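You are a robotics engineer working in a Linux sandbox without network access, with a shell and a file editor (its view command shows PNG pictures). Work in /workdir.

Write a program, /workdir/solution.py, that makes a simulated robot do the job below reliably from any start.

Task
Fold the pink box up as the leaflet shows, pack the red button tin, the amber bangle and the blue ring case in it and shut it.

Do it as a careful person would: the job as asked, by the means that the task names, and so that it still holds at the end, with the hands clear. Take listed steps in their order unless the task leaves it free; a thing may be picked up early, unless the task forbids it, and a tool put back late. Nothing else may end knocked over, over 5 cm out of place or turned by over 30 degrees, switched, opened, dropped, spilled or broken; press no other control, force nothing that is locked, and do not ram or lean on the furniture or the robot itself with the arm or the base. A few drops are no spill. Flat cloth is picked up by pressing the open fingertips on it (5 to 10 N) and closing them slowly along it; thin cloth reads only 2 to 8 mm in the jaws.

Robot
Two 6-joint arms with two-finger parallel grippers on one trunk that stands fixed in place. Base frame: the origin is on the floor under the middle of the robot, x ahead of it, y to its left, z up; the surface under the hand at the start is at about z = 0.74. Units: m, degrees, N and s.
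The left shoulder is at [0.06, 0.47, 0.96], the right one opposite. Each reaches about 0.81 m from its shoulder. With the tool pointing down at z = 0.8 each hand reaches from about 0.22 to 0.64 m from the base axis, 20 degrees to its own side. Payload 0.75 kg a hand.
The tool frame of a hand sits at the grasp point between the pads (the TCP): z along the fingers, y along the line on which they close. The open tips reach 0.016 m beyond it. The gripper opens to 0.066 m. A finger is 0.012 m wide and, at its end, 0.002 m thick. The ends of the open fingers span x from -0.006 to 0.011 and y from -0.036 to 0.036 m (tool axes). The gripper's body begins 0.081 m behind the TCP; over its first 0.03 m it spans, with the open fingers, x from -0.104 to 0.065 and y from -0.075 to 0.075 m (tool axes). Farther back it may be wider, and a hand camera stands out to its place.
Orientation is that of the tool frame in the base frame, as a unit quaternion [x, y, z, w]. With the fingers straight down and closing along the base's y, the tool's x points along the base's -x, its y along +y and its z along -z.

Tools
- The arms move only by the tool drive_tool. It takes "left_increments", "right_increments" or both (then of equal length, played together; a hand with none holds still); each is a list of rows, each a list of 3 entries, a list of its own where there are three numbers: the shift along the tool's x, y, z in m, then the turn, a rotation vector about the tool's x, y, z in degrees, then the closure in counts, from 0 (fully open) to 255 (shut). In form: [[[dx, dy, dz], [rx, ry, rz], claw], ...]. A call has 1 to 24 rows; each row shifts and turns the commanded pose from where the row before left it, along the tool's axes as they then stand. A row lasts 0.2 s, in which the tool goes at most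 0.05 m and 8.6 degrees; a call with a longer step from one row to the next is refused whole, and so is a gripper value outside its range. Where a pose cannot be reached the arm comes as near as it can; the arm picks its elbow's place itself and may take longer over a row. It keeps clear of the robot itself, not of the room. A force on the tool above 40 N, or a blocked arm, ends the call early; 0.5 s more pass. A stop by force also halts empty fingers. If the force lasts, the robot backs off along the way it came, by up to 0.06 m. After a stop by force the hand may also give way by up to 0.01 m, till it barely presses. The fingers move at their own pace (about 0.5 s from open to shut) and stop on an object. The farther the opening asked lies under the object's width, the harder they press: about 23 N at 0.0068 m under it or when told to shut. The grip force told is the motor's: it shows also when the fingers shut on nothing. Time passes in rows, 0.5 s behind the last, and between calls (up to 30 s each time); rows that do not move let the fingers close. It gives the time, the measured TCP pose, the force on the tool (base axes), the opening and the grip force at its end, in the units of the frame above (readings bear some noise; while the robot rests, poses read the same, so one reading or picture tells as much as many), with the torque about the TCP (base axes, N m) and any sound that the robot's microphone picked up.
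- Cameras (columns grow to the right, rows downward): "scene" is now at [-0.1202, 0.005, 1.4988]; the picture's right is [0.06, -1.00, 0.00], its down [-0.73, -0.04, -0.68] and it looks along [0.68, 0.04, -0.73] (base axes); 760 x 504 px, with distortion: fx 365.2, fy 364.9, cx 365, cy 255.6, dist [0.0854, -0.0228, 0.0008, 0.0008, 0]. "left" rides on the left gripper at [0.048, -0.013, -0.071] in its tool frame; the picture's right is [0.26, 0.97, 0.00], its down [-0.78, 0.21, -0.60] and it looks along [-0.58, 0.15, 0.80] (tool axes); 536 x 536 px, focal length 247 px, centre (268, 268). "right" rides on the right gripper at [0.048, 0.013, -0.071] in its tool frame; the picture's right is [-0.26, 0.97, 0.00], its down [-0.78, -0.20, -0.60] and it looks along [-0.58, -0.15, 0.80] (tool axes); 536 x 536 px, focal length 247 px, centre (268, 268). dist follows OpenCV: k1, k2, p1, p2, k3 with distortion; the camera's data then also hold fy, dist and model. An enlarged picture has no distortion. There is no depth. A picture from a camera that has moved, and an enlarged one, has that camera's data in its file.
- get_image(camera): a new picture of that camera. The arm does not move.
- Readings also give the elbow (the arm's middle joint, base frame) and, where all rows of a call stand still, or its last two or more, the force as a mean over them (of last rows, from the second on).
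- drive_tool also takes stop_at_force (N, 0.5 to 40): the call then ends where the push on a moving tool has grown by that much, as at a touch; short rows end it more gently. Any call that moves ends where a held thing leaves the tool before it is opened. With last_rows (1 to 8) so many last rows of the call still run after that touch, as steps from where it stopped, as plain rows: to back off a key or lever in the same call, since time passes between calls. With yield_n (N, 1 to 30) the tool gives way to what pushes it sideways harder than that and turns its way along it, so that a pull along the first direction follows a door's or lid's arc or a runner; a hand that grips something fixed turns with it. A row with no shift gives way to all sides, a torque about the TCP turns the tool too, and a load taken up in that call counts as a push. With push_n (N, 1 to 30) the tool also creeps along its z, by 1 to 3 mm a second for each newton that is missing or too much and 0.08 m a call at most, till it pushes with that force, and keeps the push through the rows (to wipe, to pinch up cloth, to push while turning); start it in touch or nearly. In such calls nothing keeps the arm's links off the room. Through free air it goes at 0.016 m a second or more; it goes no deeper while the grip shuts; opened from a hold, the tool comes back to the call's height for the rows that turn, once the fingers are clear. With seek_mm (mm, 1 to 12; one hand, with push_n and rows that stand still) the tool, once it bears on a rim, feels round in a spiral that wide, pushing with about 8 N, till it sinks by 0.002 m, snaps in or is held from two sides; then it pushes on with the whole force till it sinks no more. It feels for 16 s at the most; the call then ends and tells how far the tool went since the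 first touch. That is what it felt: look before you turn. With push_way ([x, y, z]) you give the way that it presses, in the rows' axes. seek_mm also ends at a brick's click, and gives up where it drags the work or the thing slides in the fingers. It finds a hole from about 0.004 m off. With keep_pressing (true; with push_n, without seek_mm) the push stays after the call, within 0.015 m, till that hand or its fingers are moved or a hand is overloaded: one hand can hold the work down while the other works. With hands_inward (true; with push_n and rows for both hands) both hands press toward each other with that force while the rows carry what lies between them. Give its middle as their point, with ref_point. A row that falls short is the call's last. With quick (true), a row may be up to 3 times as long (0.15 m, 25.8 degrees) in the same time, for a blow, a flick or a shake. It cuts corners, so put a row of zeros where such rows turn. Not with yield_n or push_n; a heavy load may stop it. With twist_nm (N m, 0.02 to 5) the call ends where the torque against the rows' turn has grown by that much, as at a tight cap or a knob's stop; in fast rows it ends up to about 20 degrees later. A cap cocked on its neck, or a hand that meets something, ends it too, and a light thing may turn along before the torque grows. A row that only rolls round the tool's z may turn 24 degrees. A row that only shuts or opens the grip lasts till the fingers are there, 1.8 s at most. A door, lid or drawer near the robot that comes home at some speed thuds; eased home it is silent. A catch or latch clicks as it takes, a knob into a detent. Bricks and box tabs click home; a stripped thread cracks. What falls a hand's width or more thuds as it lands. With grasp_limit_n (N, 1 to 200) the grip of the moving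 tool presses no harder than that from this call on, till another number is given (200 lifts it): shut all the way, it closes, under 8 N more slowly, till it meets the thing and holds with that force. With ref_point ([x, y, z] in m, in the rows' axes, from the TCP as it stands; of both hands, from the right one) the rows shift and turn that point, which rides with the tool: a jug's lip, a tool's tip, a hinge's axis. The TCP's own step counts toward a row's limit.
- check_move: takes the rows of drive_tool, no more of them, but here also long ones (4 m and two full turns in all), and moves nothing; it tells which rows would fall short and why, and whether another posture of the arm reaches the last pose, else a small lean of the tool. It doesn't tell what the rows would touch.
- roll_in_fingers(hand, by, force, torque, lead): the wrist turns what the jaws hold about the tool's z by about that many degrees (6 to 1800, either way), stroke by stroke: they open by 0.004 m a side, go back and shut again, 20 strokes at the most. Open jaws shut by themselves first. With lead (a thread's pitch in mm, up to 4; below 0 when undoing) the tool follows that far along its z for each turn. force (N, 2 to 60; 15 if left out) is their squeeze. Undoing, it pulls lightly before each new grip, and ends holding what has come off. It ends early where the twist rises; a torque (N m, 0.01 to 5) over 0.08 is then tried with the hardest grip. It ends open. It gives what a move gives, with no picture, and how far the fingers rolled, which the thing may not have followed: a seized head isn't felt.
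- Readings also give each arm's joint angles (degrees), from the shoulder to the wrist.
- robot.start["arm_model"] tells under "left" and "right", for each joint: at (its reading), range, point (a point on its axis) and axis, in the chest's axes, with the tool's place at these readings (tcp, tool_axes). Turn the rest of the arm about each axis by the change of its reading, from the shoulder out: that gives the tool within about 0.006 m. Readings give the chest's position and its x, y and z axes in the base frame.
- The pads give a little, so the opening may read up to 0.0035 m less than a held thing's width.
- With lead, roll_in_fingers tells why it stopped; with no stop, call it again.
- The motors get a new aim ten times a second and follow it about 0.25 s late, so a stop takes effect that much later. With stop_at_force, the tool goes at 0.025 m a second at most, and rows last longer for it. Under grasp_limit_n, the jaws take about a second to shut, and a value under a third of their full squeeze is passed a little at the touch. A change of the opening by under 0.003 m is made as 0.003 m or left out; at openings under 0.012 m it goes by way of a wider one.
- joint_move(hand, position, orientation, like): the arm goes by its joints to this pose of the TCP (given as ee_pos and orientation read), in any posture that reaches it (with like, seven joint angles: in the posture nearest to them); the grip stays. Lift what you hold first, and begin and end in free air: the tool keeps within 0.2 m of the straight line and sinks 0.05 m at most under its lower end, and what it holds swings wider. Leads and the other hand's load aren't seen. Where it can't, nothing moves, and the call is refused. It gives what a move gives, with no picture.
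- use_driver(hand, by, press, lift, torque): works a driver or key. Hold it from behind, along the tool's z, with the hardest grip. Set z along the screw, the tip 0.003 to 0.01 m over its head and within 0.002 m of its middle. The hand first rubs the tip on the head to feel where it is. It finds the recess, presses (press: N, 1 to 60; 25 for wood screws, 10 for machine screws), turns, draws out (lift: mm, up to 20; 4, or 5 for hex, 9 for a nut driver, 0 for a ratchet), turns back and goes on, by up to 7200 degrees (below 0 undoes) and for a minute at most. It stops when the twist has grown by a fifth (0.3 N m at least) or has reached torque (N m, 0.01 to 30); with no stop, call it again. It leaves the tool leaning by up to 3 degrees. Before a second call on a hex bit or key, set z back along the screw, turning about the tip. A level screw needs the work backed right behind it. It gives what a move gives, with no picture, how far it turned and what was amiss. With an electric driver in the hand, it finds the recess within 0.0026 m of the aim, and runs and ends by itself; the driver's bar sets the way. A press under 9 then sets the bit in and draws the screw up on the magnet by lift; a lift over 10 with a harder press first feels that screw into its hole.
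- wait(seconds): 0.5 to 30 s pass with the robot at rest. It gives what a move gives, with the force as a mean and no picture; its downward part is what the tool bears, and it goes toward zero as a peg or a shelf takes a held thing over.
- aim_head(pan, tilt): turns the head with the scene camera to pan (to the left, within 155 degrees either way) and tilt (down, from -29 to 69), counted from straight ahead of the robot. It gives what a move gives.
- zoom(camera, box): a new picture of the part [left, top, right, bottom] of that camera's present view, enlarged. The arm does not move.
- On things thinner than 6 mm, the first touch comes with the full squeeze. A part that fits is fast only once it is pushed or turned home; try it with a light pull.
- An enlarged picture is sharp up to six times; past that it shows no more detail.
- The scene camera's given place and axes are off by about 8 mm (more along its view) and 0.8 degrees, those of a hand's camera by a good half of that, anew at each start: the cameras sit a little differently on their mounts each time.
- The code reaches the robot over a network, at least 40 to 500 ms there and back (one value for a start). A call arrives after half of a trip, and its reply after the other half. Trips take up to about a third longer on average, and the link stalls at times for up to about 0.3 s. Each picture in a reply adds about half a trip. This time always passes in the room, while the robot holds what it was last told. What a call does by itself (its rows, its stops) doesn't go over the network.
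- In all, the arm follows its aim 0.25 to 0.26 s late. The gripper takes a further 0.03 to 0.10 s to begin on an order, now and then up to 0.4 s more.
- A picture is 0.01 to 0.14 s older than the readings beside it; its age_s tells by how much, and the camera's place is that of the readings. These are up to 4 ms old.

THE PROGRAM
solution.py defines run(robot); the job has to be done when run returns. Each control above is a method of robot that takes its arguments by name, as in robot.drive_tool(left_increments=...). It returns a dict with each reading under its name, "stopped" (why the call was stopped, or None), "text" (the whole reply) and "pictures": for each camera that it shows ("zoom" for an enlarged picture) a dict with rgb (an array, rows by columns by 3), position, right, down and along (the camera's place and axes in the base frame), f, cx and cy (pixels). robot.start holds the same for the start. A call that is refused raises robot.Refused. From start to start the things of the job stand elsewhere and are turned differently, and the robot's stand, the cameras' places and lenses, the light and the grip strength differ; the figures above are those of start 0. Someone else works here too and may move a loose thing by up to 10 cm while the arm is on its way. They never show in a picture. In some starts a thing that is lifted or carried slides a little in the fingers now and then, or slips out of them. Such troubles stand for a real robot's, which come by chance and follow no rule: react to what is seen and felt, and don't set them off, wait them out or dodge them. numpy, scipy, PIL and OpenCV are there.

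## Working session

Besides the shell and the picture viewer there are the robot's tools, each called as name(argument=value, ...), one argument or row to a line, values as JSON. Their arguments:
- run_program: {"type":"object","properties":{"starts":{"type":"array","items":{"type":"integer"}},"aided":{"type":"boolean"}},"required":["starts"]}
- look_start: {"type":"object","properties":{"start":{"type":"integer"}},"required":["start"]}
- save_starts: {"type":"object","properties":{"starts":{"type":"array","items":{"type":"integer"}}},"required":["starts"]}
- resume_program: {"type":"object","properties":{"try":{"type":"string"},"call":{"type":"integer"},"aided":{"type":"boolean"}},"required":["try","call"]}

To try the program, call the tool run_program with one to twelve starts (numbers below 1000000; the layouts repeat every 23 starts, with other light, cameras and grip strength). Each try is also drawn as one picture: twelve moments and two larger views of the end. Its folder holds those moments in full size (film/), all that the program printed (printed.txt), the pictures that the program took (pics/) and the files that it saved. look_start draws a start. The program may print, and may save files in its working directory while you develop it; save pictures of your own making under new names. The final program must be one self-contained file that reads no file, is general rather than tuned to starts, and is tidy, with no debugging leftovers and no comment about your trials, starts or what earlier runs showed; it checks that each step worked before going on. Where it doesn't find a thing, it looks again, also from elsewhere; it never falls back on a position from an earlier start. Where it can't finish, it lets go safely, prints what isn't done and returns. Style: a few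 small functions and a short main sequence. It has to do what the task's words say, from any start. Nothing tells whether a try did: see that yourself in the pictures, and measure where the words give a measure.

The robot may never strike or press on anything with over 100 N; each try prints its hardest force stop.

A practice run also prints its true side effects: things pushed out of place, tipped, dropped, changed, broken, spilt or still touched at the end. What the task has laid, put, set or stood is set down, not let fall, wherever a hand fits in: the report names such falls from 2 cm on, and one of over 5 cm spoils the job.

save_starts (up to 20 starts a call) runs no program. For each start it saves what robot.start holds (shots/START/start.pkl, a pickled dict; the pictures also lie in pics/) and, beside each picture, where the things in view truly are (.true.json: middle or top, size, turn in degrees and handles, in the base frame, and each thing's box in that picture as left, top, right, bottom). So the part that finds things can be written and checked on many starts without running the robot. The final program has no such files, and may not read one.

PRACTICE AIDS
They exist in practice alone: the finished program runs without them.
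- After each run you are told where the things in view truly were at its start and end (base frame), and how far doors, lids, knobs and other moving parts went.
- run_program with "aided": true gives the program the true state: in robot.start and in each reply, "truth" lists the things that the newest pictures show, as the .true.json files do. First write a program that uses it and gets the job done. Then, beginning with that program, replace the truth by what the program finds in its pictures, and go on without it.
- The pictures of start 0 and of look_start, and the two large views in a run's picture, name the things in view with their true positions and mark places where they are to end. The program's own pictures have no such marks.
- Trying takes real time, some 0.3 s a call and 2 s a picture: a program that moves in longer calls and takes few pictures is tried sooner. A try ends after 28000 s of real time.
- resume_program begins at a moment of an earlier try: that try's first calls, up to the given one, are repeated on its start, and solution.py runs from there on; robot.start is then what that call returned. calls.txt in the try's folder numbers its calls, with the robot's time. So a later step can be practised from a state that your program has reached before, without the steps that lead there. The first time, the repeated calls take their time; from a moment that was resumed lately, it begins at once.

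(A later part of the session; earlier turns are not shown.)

```bash
cd /workdir && ls && wc -l src/* dev/* 2>/dev/null; cat src/a_geometry.py
```

```text
dev
pics
runs
shots
solution.py
src
start0
    196 src/a_geometry.py
    141 src/b_vision.py
     73 src/c_belief.py
    204 src/d_rig.py
    208 src/e_fold.py
     93 src/f_front.py
     50 src/g_lid.py
     17 dev/c5.pkl
     58 dev/debug.py
     26 dev/env.py
     37 dev/fitgeo.py
     28 dev/geo.py
     19 dev/kin.py
      2 dev/last.sh
      5 dev/m.sh
      2 dev/mk.sh
     17 dev/mont.py
      0 dev/old
     19 dev/rect.py
    902 dev/state.pkl
    909 dev/state_front.pkl
     15 dev/t1.py
     48 dev/t2.py
     12 dev/t3.py
      9 dev/t4.py
     19 dev/t5.py
     12 dev/t6.py
     11 dev/t7.py
   3132 total
"""Fold the pink mailer box, pack the three things in it and shut it."""
import cv2
import numpy as np
from scipy.optimize import least_squares
from scipy.spatial.transform import Rotation

# ---------------------------------------------------------------- geometry
# A pose is a pair (position, rotation matrix).

X, Y, Z = np.eye(3)
TABLE = 0.74
HANDS = ("left", "right")
OTHER = {"left": "right", "right": "left"}


def unit(v):
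    v = np.asarray(v, float)
    return v / np.linalg.norm(v)


def expm(w):
    return cv2.Rodrigues(np.array(w, float))[0]


def logm(R):
    return Rotation.from_matrix(R).as_rotvec()


def rot(axis, degrees):
    return expm(unit(axis) * np.radians(degrees))


def comp(A, B):
    return A[0] + A[1] @ B[0], A[1] @ B[1]


def inv(A):
    return -A[1].T @ A[0], A[1].T


def put(A, points):
    return np.asarray(points, float) @ A[1].T + A[0]


def nudge(A, x):
    """The pose shifted and turned by x along its own axes."""
    return comp(A, (x[:3], expm(x[3:6])))


def change(A, B):
    p, R = comp(inv(A), B)
    return np.r_[p, logm(R)]


def frame(z, y):
    z = unit(z)
    y = unit(np.asarray(y, float) - z * np.dot(y, z))
    return np.column_stack([np.cross(y, z), y, z])


def aim(lean, toward, closing):
    """Tool axes: leaning `lean` degrees, tips toward the azimuth `toward`; upright, y lies at the azimuth `closing`."""
    return rot(rot(Z, toward) @ -Y, lean) @ frame(-Z, rot(Z, closing) @ X)


def mm(*values):
    return np.array(values, float) / 1000


# ---------------------------------------------------------------- the arms

UPPER, FORE, WRIST = 0.3058, 0.3, 0.1998
LOW = np.array([-175, -104, 2, -175, -105, -175])
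HIGH = np.array([175, 70, 178, 175, 126, 175])
STIFFNESS = np.array([63, 270, 220, 25, 45, 10])
SAG = np.array([0, 2.15, 1.85, 2.6, 0, 0])
TOOL_AXES = np.array([[0, 0, 1.0], [0, 1, 0], [-1, 0, 0]])
OPEN = 0.066


def shoulder(hand):
    return np.array([0.06, 0.47 if hand == "left" else -0.47, 0.96])


def chain(hand, q):
    """The joints' axes, a point on each, and the tool's pose."""
    s = 1 if hand == "right" else -1
    links = (shoulder(hand), 0 * X, 0.0595 * X + 0.3 * Z, FORE * X, 0 * X, 0 * X)
    p, R, axes, points = np.zeros(3), np.eye(3), [], []
    for axis, link, angle in zip((s * Z, Y, Y, s * X, Y, s * X), links, q - np.array([0, 0, 90, 0, 0, 0])):
        p = p + R @ link
        axes.append(R @ axis)
        points.append(p)
        R = R @ expm(axis * np.radians(angle))
    return np.array(axes), np.array(points), (p + WRIST * R[:, 0], R @ TOOL_AXES)


def joints_for(hand, pose, like=None):
    """Elbow-up joint angles for a pose (nearest to `like`), and the reach that is left."""
    s = 1 if hand == "right" else -1
    w = pose[0] - WRIST * pose[1][:, 2] - shoulder(hand)
    heading, out, far = np.arctan2(w[1], w[0]), np.hypot(w[0], w[1]), np.linalg.norm(w)
    up = np.arctan2(w[2], out) + np.arccos(min(1, (UPPER**2 + far**2 - FORE**2) / (2 * UPPER * far)))
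    fore = np.arctan2(w[2] - UPPER * np.sin(up), out - UPPER * np.cos(up))
    M = (expm(Z * heading) @ expm(-Y * fore)).T @ pose[1] @ TOOL_AXES.T
    q2 = 78.78 - np.degrees(up)
    options = []
    for k in (1, -1):
        wrist = np.degrees([s * np.arctan2(k * M[1, 0], -k * M[2, 0]), k * np.arccos(np.clip(M[0, 0], -1, 1)),
                            s * np.arctan2(k * M[0, 1], k * M[0, 2])])
        q = np.r_[s * np.degrees(heading), q2, 90 - np.degrees(fore) - q2, wrist]
        options.append(q if like is None else like + (q - like + 180) % 360 - 180)
    q = options[0] if like is None else min(options, key=lambda q: np.abs(q - like).sum())
    return q, UPPER + FORE - far


def pad(side, opening=OPEN):
    """The end of one finger's gripping face, in the tool's frame."""
    return np.array([0.003, side * opening / 2, 0.016])


TIP = pad(0)


def finger(side, opening=OPEN, length=0.03):
    """The corners of a finger's wedge, from its end back."""
    return np.array([(x, side * y, 0.016 - b) for b in (0, length)
                     for x in (-0.0018 - 0.343 * b, 0.008 + 0.209 * b)
                     for y in (opening / 2 + 0.091 * b, opening / 2 + 0.0021 + 0.413 * b)])


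def lowest(axes, opening=OPEN):
    """The lowest corner of the fingers' ends, in the tool's frame, when the tool has these axes."""
    corners = np.vstack([finger(side, opening)[:4] for side in (1, -1)])
    heights = corners @ axes[2]
    return corners[heights < heights.min() + 1e-4].mean(0)


# ---------------------------------------------------------------- the blank
# Box frame: origin under the middle of the floor, y toward the front wall, x toward the far side.


def blank():
    """Each panel's parent, a point on its crease, its way out from there and its outline."""
    def strip(half):
        return half + [(-x, y) for x, y in half[::-1]]

    panels = {
        "floor": (None, (0, 0), (0, 0), strip([(86.3, -75.7), (86.3, 75.4)])),
        "front": ("floor", (0, 75.4), (0, 1), strip([(86.3, 75.4), (86.3, 127.9)])),
        "top": ("front", (0, 127.9), (0, 1), strip([(83.5, 127.9), (83.5, 133.8)])),
        "inner": ("top", (0, 133.8), (0, 1), strip([(83.3, 133.8), (80.4, 183.3), (65.6, 183.3), (62.2, 185.8),
                                                    (32.4, 185.8), (29.1, 183.3)])),
        "back": ("floor", (0, -75.7), (0, -1), strip([(86.3, -128.3), (86.3, -75.7)])),
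        "lid": ("back", (0, -128.3), (0, -1), strip([(82.3, -270.5), (82.3, -128.3)])),
        "flap": ("lid", (0, -270.5), (0, -1), strip([(65.7, -314.3), (77.3, -270.5)])),
    }
    wall = [(86.3, -72.7), (138.2, -72.7), (138.2, 72.7), (86.3, 72.7)]
    ear = [(88.8, 72.7), (136.3, 72.7), (136.3, 111.4), (126.3, 131.3), (88.8, 131.3)]
    wing = [(82.3, -264.2), (126.6, -246.7), (126.6, -182.7), (118.3, -166), (109.2, -151.7), (100.2, -141.7),
            (91.1, -135.5), (82.3, -133.7)]
    for s, side in ((1, "far"), (-1, "near")):
        panels[side] = ("floor", (s * 86.3, 0), (s, 0), [(s * x, y) for x, y in wall][::s])
        panels[side + " wing"] = ("lid", (s * 82.3, 0), (s, 0), [(s * x, y) for x, y in wing][::s])
        for e, end in ((1, " front ear"), (-1, " back ear")):
            panels[side + end] = (side, (0, e * 72.7), (0, e), [(s * x, e * y) for x, y in ear][::s * e])
    return {name: (parent, mm(*at, 0), np.array([*out, 0.0]), np.array([mm(*p, 0) for p in outline]))
            for name, (parent, at, out, outline) in panels.items()}


PANELS = blank()
CREASES = list(PANELS)[1:]


def panel_poses(angles):
    poses = {"floor": (0.001 * Z, np.eye(3))}
    for name in CREASES:
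        parent, at, out, _ = PANELS[name]
        R = expm(np.array([out[1], -out[0], 0]) * np.radians(angles.get(name, 0)))
        poses[name] = comp(poses[parent], (at - R @ at, R))
    return poses


def rim(outline, gap=0.003):
    """Points along an outline, and its direction at each."""
    points, ways = [], []
    for a, b in zip(outline, np.roll(outline, -1, 0)):
        n = int(np.linalg.norm(b - a) / gap)
        points += [a + (b - a) * (i + 0.5) / n for i in range(n)]
        ways += [unit(b - a)] * n
    return np.array(points), np.array(ways)


RIMS = {name: rim(panel[3]) for name, panel in PANELS.items()}
```

```bash
cd /workdir && cat src/b_vision.py src/c_belief.py
```

```text
# ---------------------------------------------------------------- pictures


class Picture:
    """One camera picture, with how pink and how bright each pixel is."""

    def __init__(self, data):
        self.data = data
        self.pose = (np.array(data["position"], float),
                     frame(data["along"], np.array(data["down"], float)))
        self.rgb = cv2.GaussianBlur(data["rgb"].astype(np.float32), (0, 0), 0.9)
        r, g, b = cv2.split(self.rgb)
        self.light = (r + g + b) / 3
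        self.pink = np.where(r > g, (r + b - 2 * g) / (self.light + 12), 0).astype(np.float32)

    def project(self, camera, points):
        c, d = self.data, (points - camera[0]) @ camera[1]
        x, y = (d[..., i] / np.maximum(d[..., 2], 0.01) for i in (0, 1))
        if c.get("dist") is not None:
            k1, k2, p1, p2, k3 = c["dist"]
            r2 = np.minimum(x * x + y * y, 2.5)
            g = 1 + k1 * r2 + k2 * r2**2 + k3 * r2**3
            x, y = x * g + 2 * p1 * x * y + p2 * (r2 + 2 * x * x), y * g + p1 * (r2 + 2 * y * y) + 2 * p2 * x * y
        return np.stack([c["f"] * x + c["cx"] - 0.5, c.get("fy", c["f"]) * y + c["cy"] - 0.5], -1)

    def silhouette(self, camera, angles):
        mask = np.zeros(self.light.shape, np.uint8)
        for name, pose in panel_poses(angles).items():
            outline = put(pose, PANELS[name][3])
            if ((outline - camera[0]) @ camera[1][:, 2]).max() > 0.01:
                corners = np.clip(self.project(camera, outline), -8000, 8000)
                cv2.fillPoly(mask, [np.round(corners * 4).astype(np.int32)], 1, shift=2)
        return mask

    def levels(self, mask):
        """How pink the card and its surroundings are, and the light below which a pixel is the robot."""
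        card = (mask > 0) & (self.pink > 0.2)
        if card.sum() < 200:
            return 0.35, 0.0, 50.0
        light = np.median(self.light[card])
        rest = (mask == 0) & (self.light > 0.45 * light) & (self.pink < 0.2)
        return np.median(self.pink[card]), np.median(self.pink[rest]) if rest.any() else 0.0, 0.36 * light


def sample(image, pixels):
    p = pixels.astype(np.float32).reshape(len(pixels), -1, 2)
    return cv2.remap(image, p[..., 0], p[..., 1], cv2.INTER_LINEAR).reshape(pixels.shape[:-1])


def card_edges(picture, camera, angles, reach):
    """For each panel: its rim points on the silhouette, the card's edge seen next to them and the normals."""
    mask = picture.silhouette(camera, angles)
    card, rest, dark = picture.levels(mask)
    level, steps, found = (card + rest) / 2, np.arange(-reach - 5.0, reach + 6), {}
    for name, pose in panel_poses(angles).items():
        points, ways = RIMS[name]
        face = np.sign((camera[0] - put(pose, points[0])) @ pose[1][:, 2])
        points = points + 0.0009 * face * Z
        p = picture.project(camera, put(pose, points))
        d = picture.project(camera, put(pose, points + 1e-4 * ways)) - p
        n = face * np.stack([-d[:, 1], d[:, 0]], 1) / (np.linalg.norm(d, axis=1, keepdims=True) + 1e-12)
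        ok = (p > 3).all(1) & (p < np.array(mask.shape[::-1]) - 4).all(1)
        ok &= (put(pose, points) - camera[0]) @ camera[1][:, 2] > 0.02
        ok &= ~sample(mask, p[:, None] + np.array([3, 6, 10])[:, None] * n[:, None]).any(1)
        if not ok.any():
            continue
        points, p, n = points[ok], p[ok], n[ok]
        lines = p[:, None] + steps[:, None] * n[:, None]
        pink, light, i = sample(picture.pink, lines), sample(picture.light, lines), np.arange(5, len(steps) - 6)
        on = pink > level
        edge = on[:, i - 4] & on[:, i - 2] & on[:, i] & ~on[:, i + 1] & ~on[:, i + 3] & ~on[:, i + 5]
        edge &= (light[:, i - 3] > dark) & (light[:, i + 5] > dark) & (pink[:, i - 3] < card + 0.35)
        rows = np.flatnonzero(edge.any(1))
        if len(rows):
            j = i[np.where(edge[rows], abs(steps[i] + 0.5), 1e9).argmin(1)]
            shift = steps[j] + (pink[rows, j] - level) / (pink[rows, j] - pink[rows, j + 1])
            found[name] = points[rows], p[rows] + shift[:, None] * n[rows], n[rows]
    return found


def fit_card(picture, camera, angles, covariance, reaches):
    """Fit the camera's pose in the box frame and the fold angles: their change, its covariance, the points that agree."""
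    prior, y = np.linalg.inv(covariance), np.zeros(len(covariance))

    def state(y):
        return nudge(camera, y), {name: angles[name] + np.degrees(a) for name, a in zip(CREASES, y[6:])}

    def misfit(y):
        at, folds = state(y)
        poses = panel_poses(folds)
        return np.concatenate([[]] + [((picture.project(at, put(poses[name], points)) - seen) * n).sum(1)
                                      for name, (points, seen, n) in found.items()])

    for reach in reaches:
        found, spread = card_edges(picture, *state(y), reach), max(0.5, reach / 4)
        e = misfit(y)
        J = np.stack([(misfit(y + d) - e) / 1e-5 for d in 1e-5 * np.eye(len(y))], 1)
        for _ in range(3):
            weight = 1 / (1 + (e / spread) ** 2) / (3 * spread) ** 2
            information = J.T @ (J * weight[:, None]) + prior
            y = y - np.linalg.solve(information, J.T @ (weight * e) + prior @ y)
            e = misfit(y)
    return y, np.linalg.inv(information), int((abs(e) < 1.5).sum())


def finger_edges(picture, camera, reach):
    """The open fingers' outline in a hand camera: rows of two corners and a pixel seen between them."""
    rows, steps = [], np.arange(-reach - 3.0, reach + 4)
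    for corners in (finger(1), finger(-1)):
        p = picture.project(camera, corners)
        hull = cv2.convexHull(p.astype(np.float32), returnPoints=False)[:, 0]
        for a, b in zip(hull, np.roll(hull, -1)):
            length = np.linalg.norm(p[b] - p[a])
            if min(a, b) > 3 or length < 8:
                continue
            d = (p[b] - p[a]) / length
            n = np.array([d[1], -d[0]]) * np.sign((p[a] - p.mean(0)) @ [d[1], -d[0]])
            starts = p[a] + np.arange(3, length - 2, 3)[:, None] * d
            for start, v in zip(starts, sample(picture.light, starts[:, None] + steps[:, None] * n)):
                j = ((v[2:] - v[:-2]) / (v[2:] + v[:-2] + 20))[2:-2].argmax() + 3
                if v[j + 3] > 1.6 * v[j - 3] + 10:
                    at = np.interp((v[j - 3] + v[j + 3]) / 2, np.maximum.accumulate(v[j - 3:j + 4]), steps[j - 3:j + 4])
                    rows.append((*corners[a], *corners[b], *(start + at * n)))
    return np.array(rows).reshape(-1, 8)


def find_mount(picture, told):
    """Where a hand camera really sits on its tool, from the open fingers that it sees."""
    def misfit(x):
        a = picture.project(nudge(told, x), edges[:, :3])
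        d, seen = picture.project(nudge(told, x), edges[:, 3:6]) - a, edges[:, 6:] - a
        e = (d[:, 0] * seen[:, 1] - d[:, 1] * seen[:, 0]) / np.linalg.norm(d, axis=1) / max(reach / 4, 0.5)
        return np.r_[np.sign(e) * np.sqrt(np.log1p(e**2)) / 2, x / mm(3, 3, 7, 4, 4, 4)]

    x = np.zeros(6)
    for reach in (30, 20, 12, 8, 5, 3):
        edges = finger_edges(picture, nudge(told, x), reach)
        x = least_squares(misfit, x, x_scale=0.001, max_nfev=8).x
    return nudge(told, x)


# ---------------------------------------------------------------- what the robot believes


def box_pose(place):
    return np.array([place[0], place[1], TABLE]), expm(Z * place[2])


class Belief:
    """A Kalman filter over the arms' and cameras' errors, the box's pose and its fold angles."""

    JOINTS = {"left": slice(0, 6), "right": slice(6, 12)}
    SHIFT = {"left": slice(12, 15), "right": slice(15, 18)}
    CAMERA = {"left": slice(18, 24), "right": slice(24, 30), "scene": slice(30, 36)}
    BOX, FOLDS = slice(36, 39), slice(39, 39 + len(CREASES))

    def __init__(self):
        arm, mount = np.radians([1, 1, 1.3, 3.5, 1.5, 3.5]), mm(0.7, 0.7, 0.7, 5, 5, 5)
        self.P = np.diag(np.r_[arm, arm, [0.001] * 6, mount, mount, mm(6, 6, 12, 14, 14, 14),
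                               0.01, 0.01, 0.03, [0.002] * len(CREASES)] ** 2)
        self.x = np.zeros(len(self.P))
        self.mount = {}

    def box(self, x=None):
        return box_pose((self.x if x is None else x)[self.BOX])

    @property
    def angles(self):
        return dict(zip(CREASES, np.degrees(self.x[self.FOLDS])))

    def expect(self, name, degrees, doubt):
        """Start afresh on a fold angle."""
        i = self.FOLDS.start + CREASES.index(name)
        self.P[i], self.P[:, i] = 0, 0
        self.x[i], self.P[i, i] = np.radians(degrees), np.radians(doubt) ** 2

    def doubt_box(self, metres):
        self.P[self.BOX, self.BOX] += np.diag(np.array([metres, metres, 6 * metres]) ** 2)

    def tool(self, hand, q, x=None):
        """Where the tool is when its joints read so."""
        x = self.x if x is None else x
        p, R = chain(hand, q + np.degrees(x[self.JOINTS[hand]]))[2]
        return p + x[self.SHIFT[hand]], R

    def joints(self, hand, pose, like):
        """What the joints read when the tool is truly at a pose."""
        q = joints_for(hand, (pose[0] - self.x[self.SHIFT[hand]], pose[1]), like)[0]
        return q - np.degrees(self.x[self.JOINTS[hand]])

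    def camera(self, name, picture, q=None, x=None):
        """The true pose of the camera that took a picture."""
        x = self.x if x is None else x
        pose = picture.pose if name == "scene" else comp(self.tool(name, q, x), self.mount[name])
        return nudge(pose, x[self.CAMERA[name]])

    def update(self, name, picture, q=None, reaches=(30, 20, 12, 8, 5, 3, 3), least=40):
        """Take in a picture of the box; tells how many edge points agree with the result."""
        def view(x):
            return comp(inv(self.box(x)), self.camera(name, picture, q, x))

        now, n = view(self.x), len(self.x)
        G = np.vstack([np.stack([change(now, view(self.x + d)) / 1e-4 for d in 1e-4 * np.eye(n)], 1),
                       np.eye(n)[self.FOLDS]])
        slack = mm(0.5, 0.5, 0.5, 1, 1, 1) if name == "scene" else mm(0.8, 0.8, 0.8, 4, 4, 4)
        before = G @ self.P @ G.T + np.diag(np.r_[slack, [0.003] * len(CREASES)] ** 2)
        y, after, agree = fit_card(picture, now, self.angles, before, reaches)
        if agree >= least:
            gain = self.P @ G.T @ np.linalg.inv(before)
            self.x = self.x + gain @ y
            self.P = self.P - gain @ (before - after) @ gain.T
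        return agree
```

```bash
cd /workdir && cat src/d_rig.py
```

```text
# ---------------------------------------------------------------- driving the robot


class Trouble(Exception):
    """A step did not work."""


def read_pose(readings, hand):
    return np.array(readings[hand + "_ee_pos"], float), Rotation.from_quat(readings[hand + "_orientation"]).as_matrix()


def between(A, B, t):
    return A[0] + t * (B[0] - A[0]), A[1] @ expm(t * logm(A[1].T @ B[1]))


def rows_through(way):
    """The way, a list of poses with their openings, cut into steps that a row may take."""
    rows = way[:1]
    for (last, _), (pose, opening) in zip(way, way[1:]):
        d = change(last, pose)
        n = int(np.ceil(max(np.linalg.norm(d[:3]) / 0.049, np.degrees(np.linalg.norm(d[3:])) / 8.5, 1e-9)))
        rows += [(between(last, pose, i / n), opening) for i in range(1, n + 1)]
    for i in range(len(rows) - 2, 0, -1):
        if abs(rows[i][1] - rows[i + 1][1]) < 0.0033:  # the gripper makes no smaller steps
            rows[i] = rows[i][0], rows[i + 1][1]
    return rows


def row(last, pose, opening):
    d = change(last, pose)
    return [d[:3].tolist(), np.degrees(d[3:]).tolist(), int(round(255 * (1 - np.clip(opening / OPEN, 0, 1))))]


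class Arm:
    """What one arm was last asked for: a true pose, a push and the tool's point that gives it."""

    def __init__(self, pose):
        self.pose, self.push, self.point, self.command = pose, np.zeros(3), TIP, pose
        self.q, self.drag, self.trim, self.opening = None, np.zeros(6), np.zeros(6), OPEN
        self.lost = False


class Rig:
    """The robot, driven in true poses of the base frame."""

    def __init__(self, robot):
        self.robot, self.readings, self.belief = robot, dict(robot.start), Belief()
        self.scene = Picture(robot.start["pictures"]["scene"])
        self.arms = {hand: Arm(read_pose(self.readings, hand)) for hand in HANDS}
        for hand, arm in self.arms.items():
            picture = Picture(robot.start["pictures"][hand])
            self.belief.mount[hand] = find_mount(picture, comp(inv(arm.pose), picture.pose))
            self.anchor(hand)

    def call(self, control, **arguments):
        reply = getattr(self.robot, control)(**arguments)
        self.readings.update(reply)
        return reply

    def joints(self, hand):
        told = np.delete(np.array(self.readings[hand + "_joint angles"], float), 2)
        return joints_for(hand, read_pose(self.readings, hand), told)[0]

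    def tool(self, hand):
        return self.belief.tool(hand, self.joints(hand))

    def force(self, hand):
        return np.array(self.readings[hand + "_force"], float)

    def opening(self, hand):
        return self.readings[hand + "_opening"]

    def restart(self, hand, command):
        arm = self.arms[hand]
        arm.command, arm.pose, arm.q = command, self.tool(hand), self.joints(hand)
        arm.push, arm.drag, arm.trim, arm.lost = np.zeros(3), np.zeros(6), np.zeros(6), False

    def anchor(self, hand):
        """Send the arm to where it is, so that its commanded pose is known."""
        p, R = read_pose(self.readings, hand)
        self.call("joint_move", hand=hand, position=p.tolist(), orientation=Rotation.from_matrix(R).as_quat().tolist())
        self.restart(hand, (p, R))

    def command(self, hand, pose, push, point):
        """The pose to command so that the tool comes to a true pose and its point pushes with that force."""
        arm = self.arms[hand]
        q = self.belief.joints(hand, pose, arm.q)
        axes, points, tool = chain(hand, q)
        levers = np.cross(axes, put(tool, point) - points)
        q = q + np.degrees(levers @ push / STIFFNESS)
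        arm.drag = np.clip(arm.drag + (q - arm.q) / 0.08, -1, 1)
        arm.trim = arm.trim * np.exp(-abs(q - arm.q) / 10)
        arm.q, arm.pose, arm.push, arm.point = q, pose, push, point
        load = np.clip(1 + push[2] / 20, 0.3, 1)
        friction = np.array([0.1, -1.6 * levers[1, 2] * load, 0.42 * load, 0.15, 0.18, 0.18])
        return chain(hand, q + arm.drag * friction + SAG * levers[:, 2] + arm.trim)[2]

    def plan(self, hand, poses, push=(0, 0, 0), point=TIP, step=0.025, turn=7.0, openings=None):
        """The commands through these poses; `push` is one force to end with, or one for each pose."""
        arm, way = self.arms[hand], []
        for i, (pose, force) in enumerate(zip(poses, np.broadcast_to(np.array(push, float), (len(poses), 3)))):
            pose = pose[0] + max(TABLE - 0.004 - put(pose, TIP)[2], 0) * Z, pose[1]
            start, before, d = arm.pose, arm.push, change(arm.pose, pose)
            width, wider = arm.opening, 0 if openings is None else openings[i] - arm.opening
            n = int(np.ceil(max(np.linalg.norm(d[:3]) / step, np.degrees(np.linalg.norm(d[3:])) / turn,
                                np.linalg.norm(force - before) / 4, abs(wider) / 0.0036, 1e-9)))
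            way += [(self.command(hand, between(start, pose, t), before + t * (force - before), point),
                     width + (t - 1 / n) * wider) for t in np.arange(1, n + 1) / n]
            arm.opening += wider
        return way

    def drive(self, ways, rest=1, **options):
        """Play each hand's commands and rest for some rows; tells whether it got through unstopped."""
        ways = {hand: [(self.arms[hand].command, None)] + way for hand, way in ways.items()}
        ways = {hand: rows_through(way + [(way[-1][0], self.arms[hand].opening)] * rest) for hand, way in ways.items()}
        count = max(map(len, ways.values()))
        for hand, way in ways.items():
            way += [(way[-1][0], self.arms[hand].opening)] * (count - len(way))
        for i in range(0, count - 1, 24):
            rows = {hand + "_increments": [row(last, *now) for (last, _), now in zip(way[i:i + 24], way[i + 1:])]
                    for hand, way in ways.items()}
            reply = self.call("drive_tool", **options, **rows)
            if reply["stopped"]:
                for hand in HANDS:
                    self.restart(hand, read_pose(reply, hand))
                return False
            for hand in ways:
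                self.arms[hand].lost |= hand + " hand out of reach" in reply["text"]
        for hand, way in ways.items():
            self.arms[hand].command = way[-1][0]
        return True

    def move(self, hand, poses, opening=None, push=(0, 0, 0), point=TIP, step=0.025, turn=7.0, openings=None,
             **options):
        if opening is not None:
            self.arms[hand].opening = opening
        return self.drive({hand: self.plan(hand, poses, push, point, step, turn, openings)}, **options)

    def grip(self, hand, opening, **options):
        return self.move(hand, [], opening, **options)

    def shift(self, hand, by, opening=None, **options):
        p, R = self.arms[hand].pose
        return self.move(hand, [(p + by, R)], opening, **options)

    def travel(self, hand, pose, opening=None, height=0.11):
        """Rise, swing over by the joints and come down to a pose."""
        def raised(pose):
            return pose[0] + max(0, TABLE + height - put(pose, TIP)[2]) * Z, pose[1]

        arm = self.arms[hand]
        if arm.lost:
            self.move(hand, [raised(arm.pose)])
            self.anchor(hand)
        start, end = raised(arm.pose), raised(pose)
        a, b = joints_for(hand, start, arm.q)[0], joints_for(hand, end)[0]
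        way = [chain(hand, a + t * (b - a))[2] for t in np.linspace(0, 1, int(abs(b - a).max() / 7) + 2)]
        way = [(between(start, end, t)[0], R) for t, (_, R) in zip(np.linspace(0, 1, len(way)), way)]
        return self.move(hand, way + [pose], opening, step=0.04, turn=8.0, rest=2)

    def park(self, hand):
        self.travel(hand, (np.array([0.27, 0.36 if hand == "left" else -0.44, 1.0]), aim(0, 0, 90)), OPEN)

    def settle(self, hand, poses, within=0.0008, point=TIP, **options):
        """Go through poses in free air and take out what the soft joints leave at the last."""
        arm = self.arms[hand]
        self.move(hand, poses, rest=2, **options)
        for _ in range(3):
            if np.linalg.norm(put(arm.pose, point) - put(self.tool(hand), point)) < within:
                break
            arm.trim, arm.q = arm.trim + np.clip(0.7 * (arm.q - self.joints(hand)), -0.5, 0.5), self.joints(hand)
            self.move(hand, [arm.pose])

    def at(self, point, axes, of=TIP):
        """The tool pose that puts its point `of` on a point of the box frame, with axes given in that frame."""
        return comp(self.belief.box(), (np.asarray(point, float) - axes @ of, axes))

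    def where(self, hand, point=TIP):
        """A point of the tool in the box frame."""
        return put(comp(inv(self.belief.box()), self.tool(hand)), point)

    def say(self, *a):
        pass

    def picture(self, camera):
        return Picture(self.call("get_image", camera=camera)["pictures"][camera])

    def close_up(self, points):
        """An enlarged scene picture that holds these points."""
        p = self.scene.project(self.belief.camera("scene", self.scene), np.asarray(points))
        size = np.array(self.scene.light.shape[::-1], float)
        half = size * np.clip((np.ptp(p, axis=0) / size).max() * 1.15, 1 / 6, 0.99) / 2
        middle = np.clip((p.min(0) + p.max(0)) / 2, half, size - half)
        return Picture(self.call("zoom", camera="scene", box=[*(middle - half), *(middle + half)])["pictures"]["zoom"])

    def look(self, camera="scene", **options):
        """Update the belief from a new picture of the box."""
        if camera != "scene":
            return self.belief.update(camera, self.picture(camera), self.joints(camera), **options)
        poses = panel_poses(self.belief.angles)
        corners = np.vstack([put(poses[name], PANELS[name][3]) for name in PANELS])
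        return self.belief.update(camera, self.close_up(put(self.belief.box(), corners)), **options)
```

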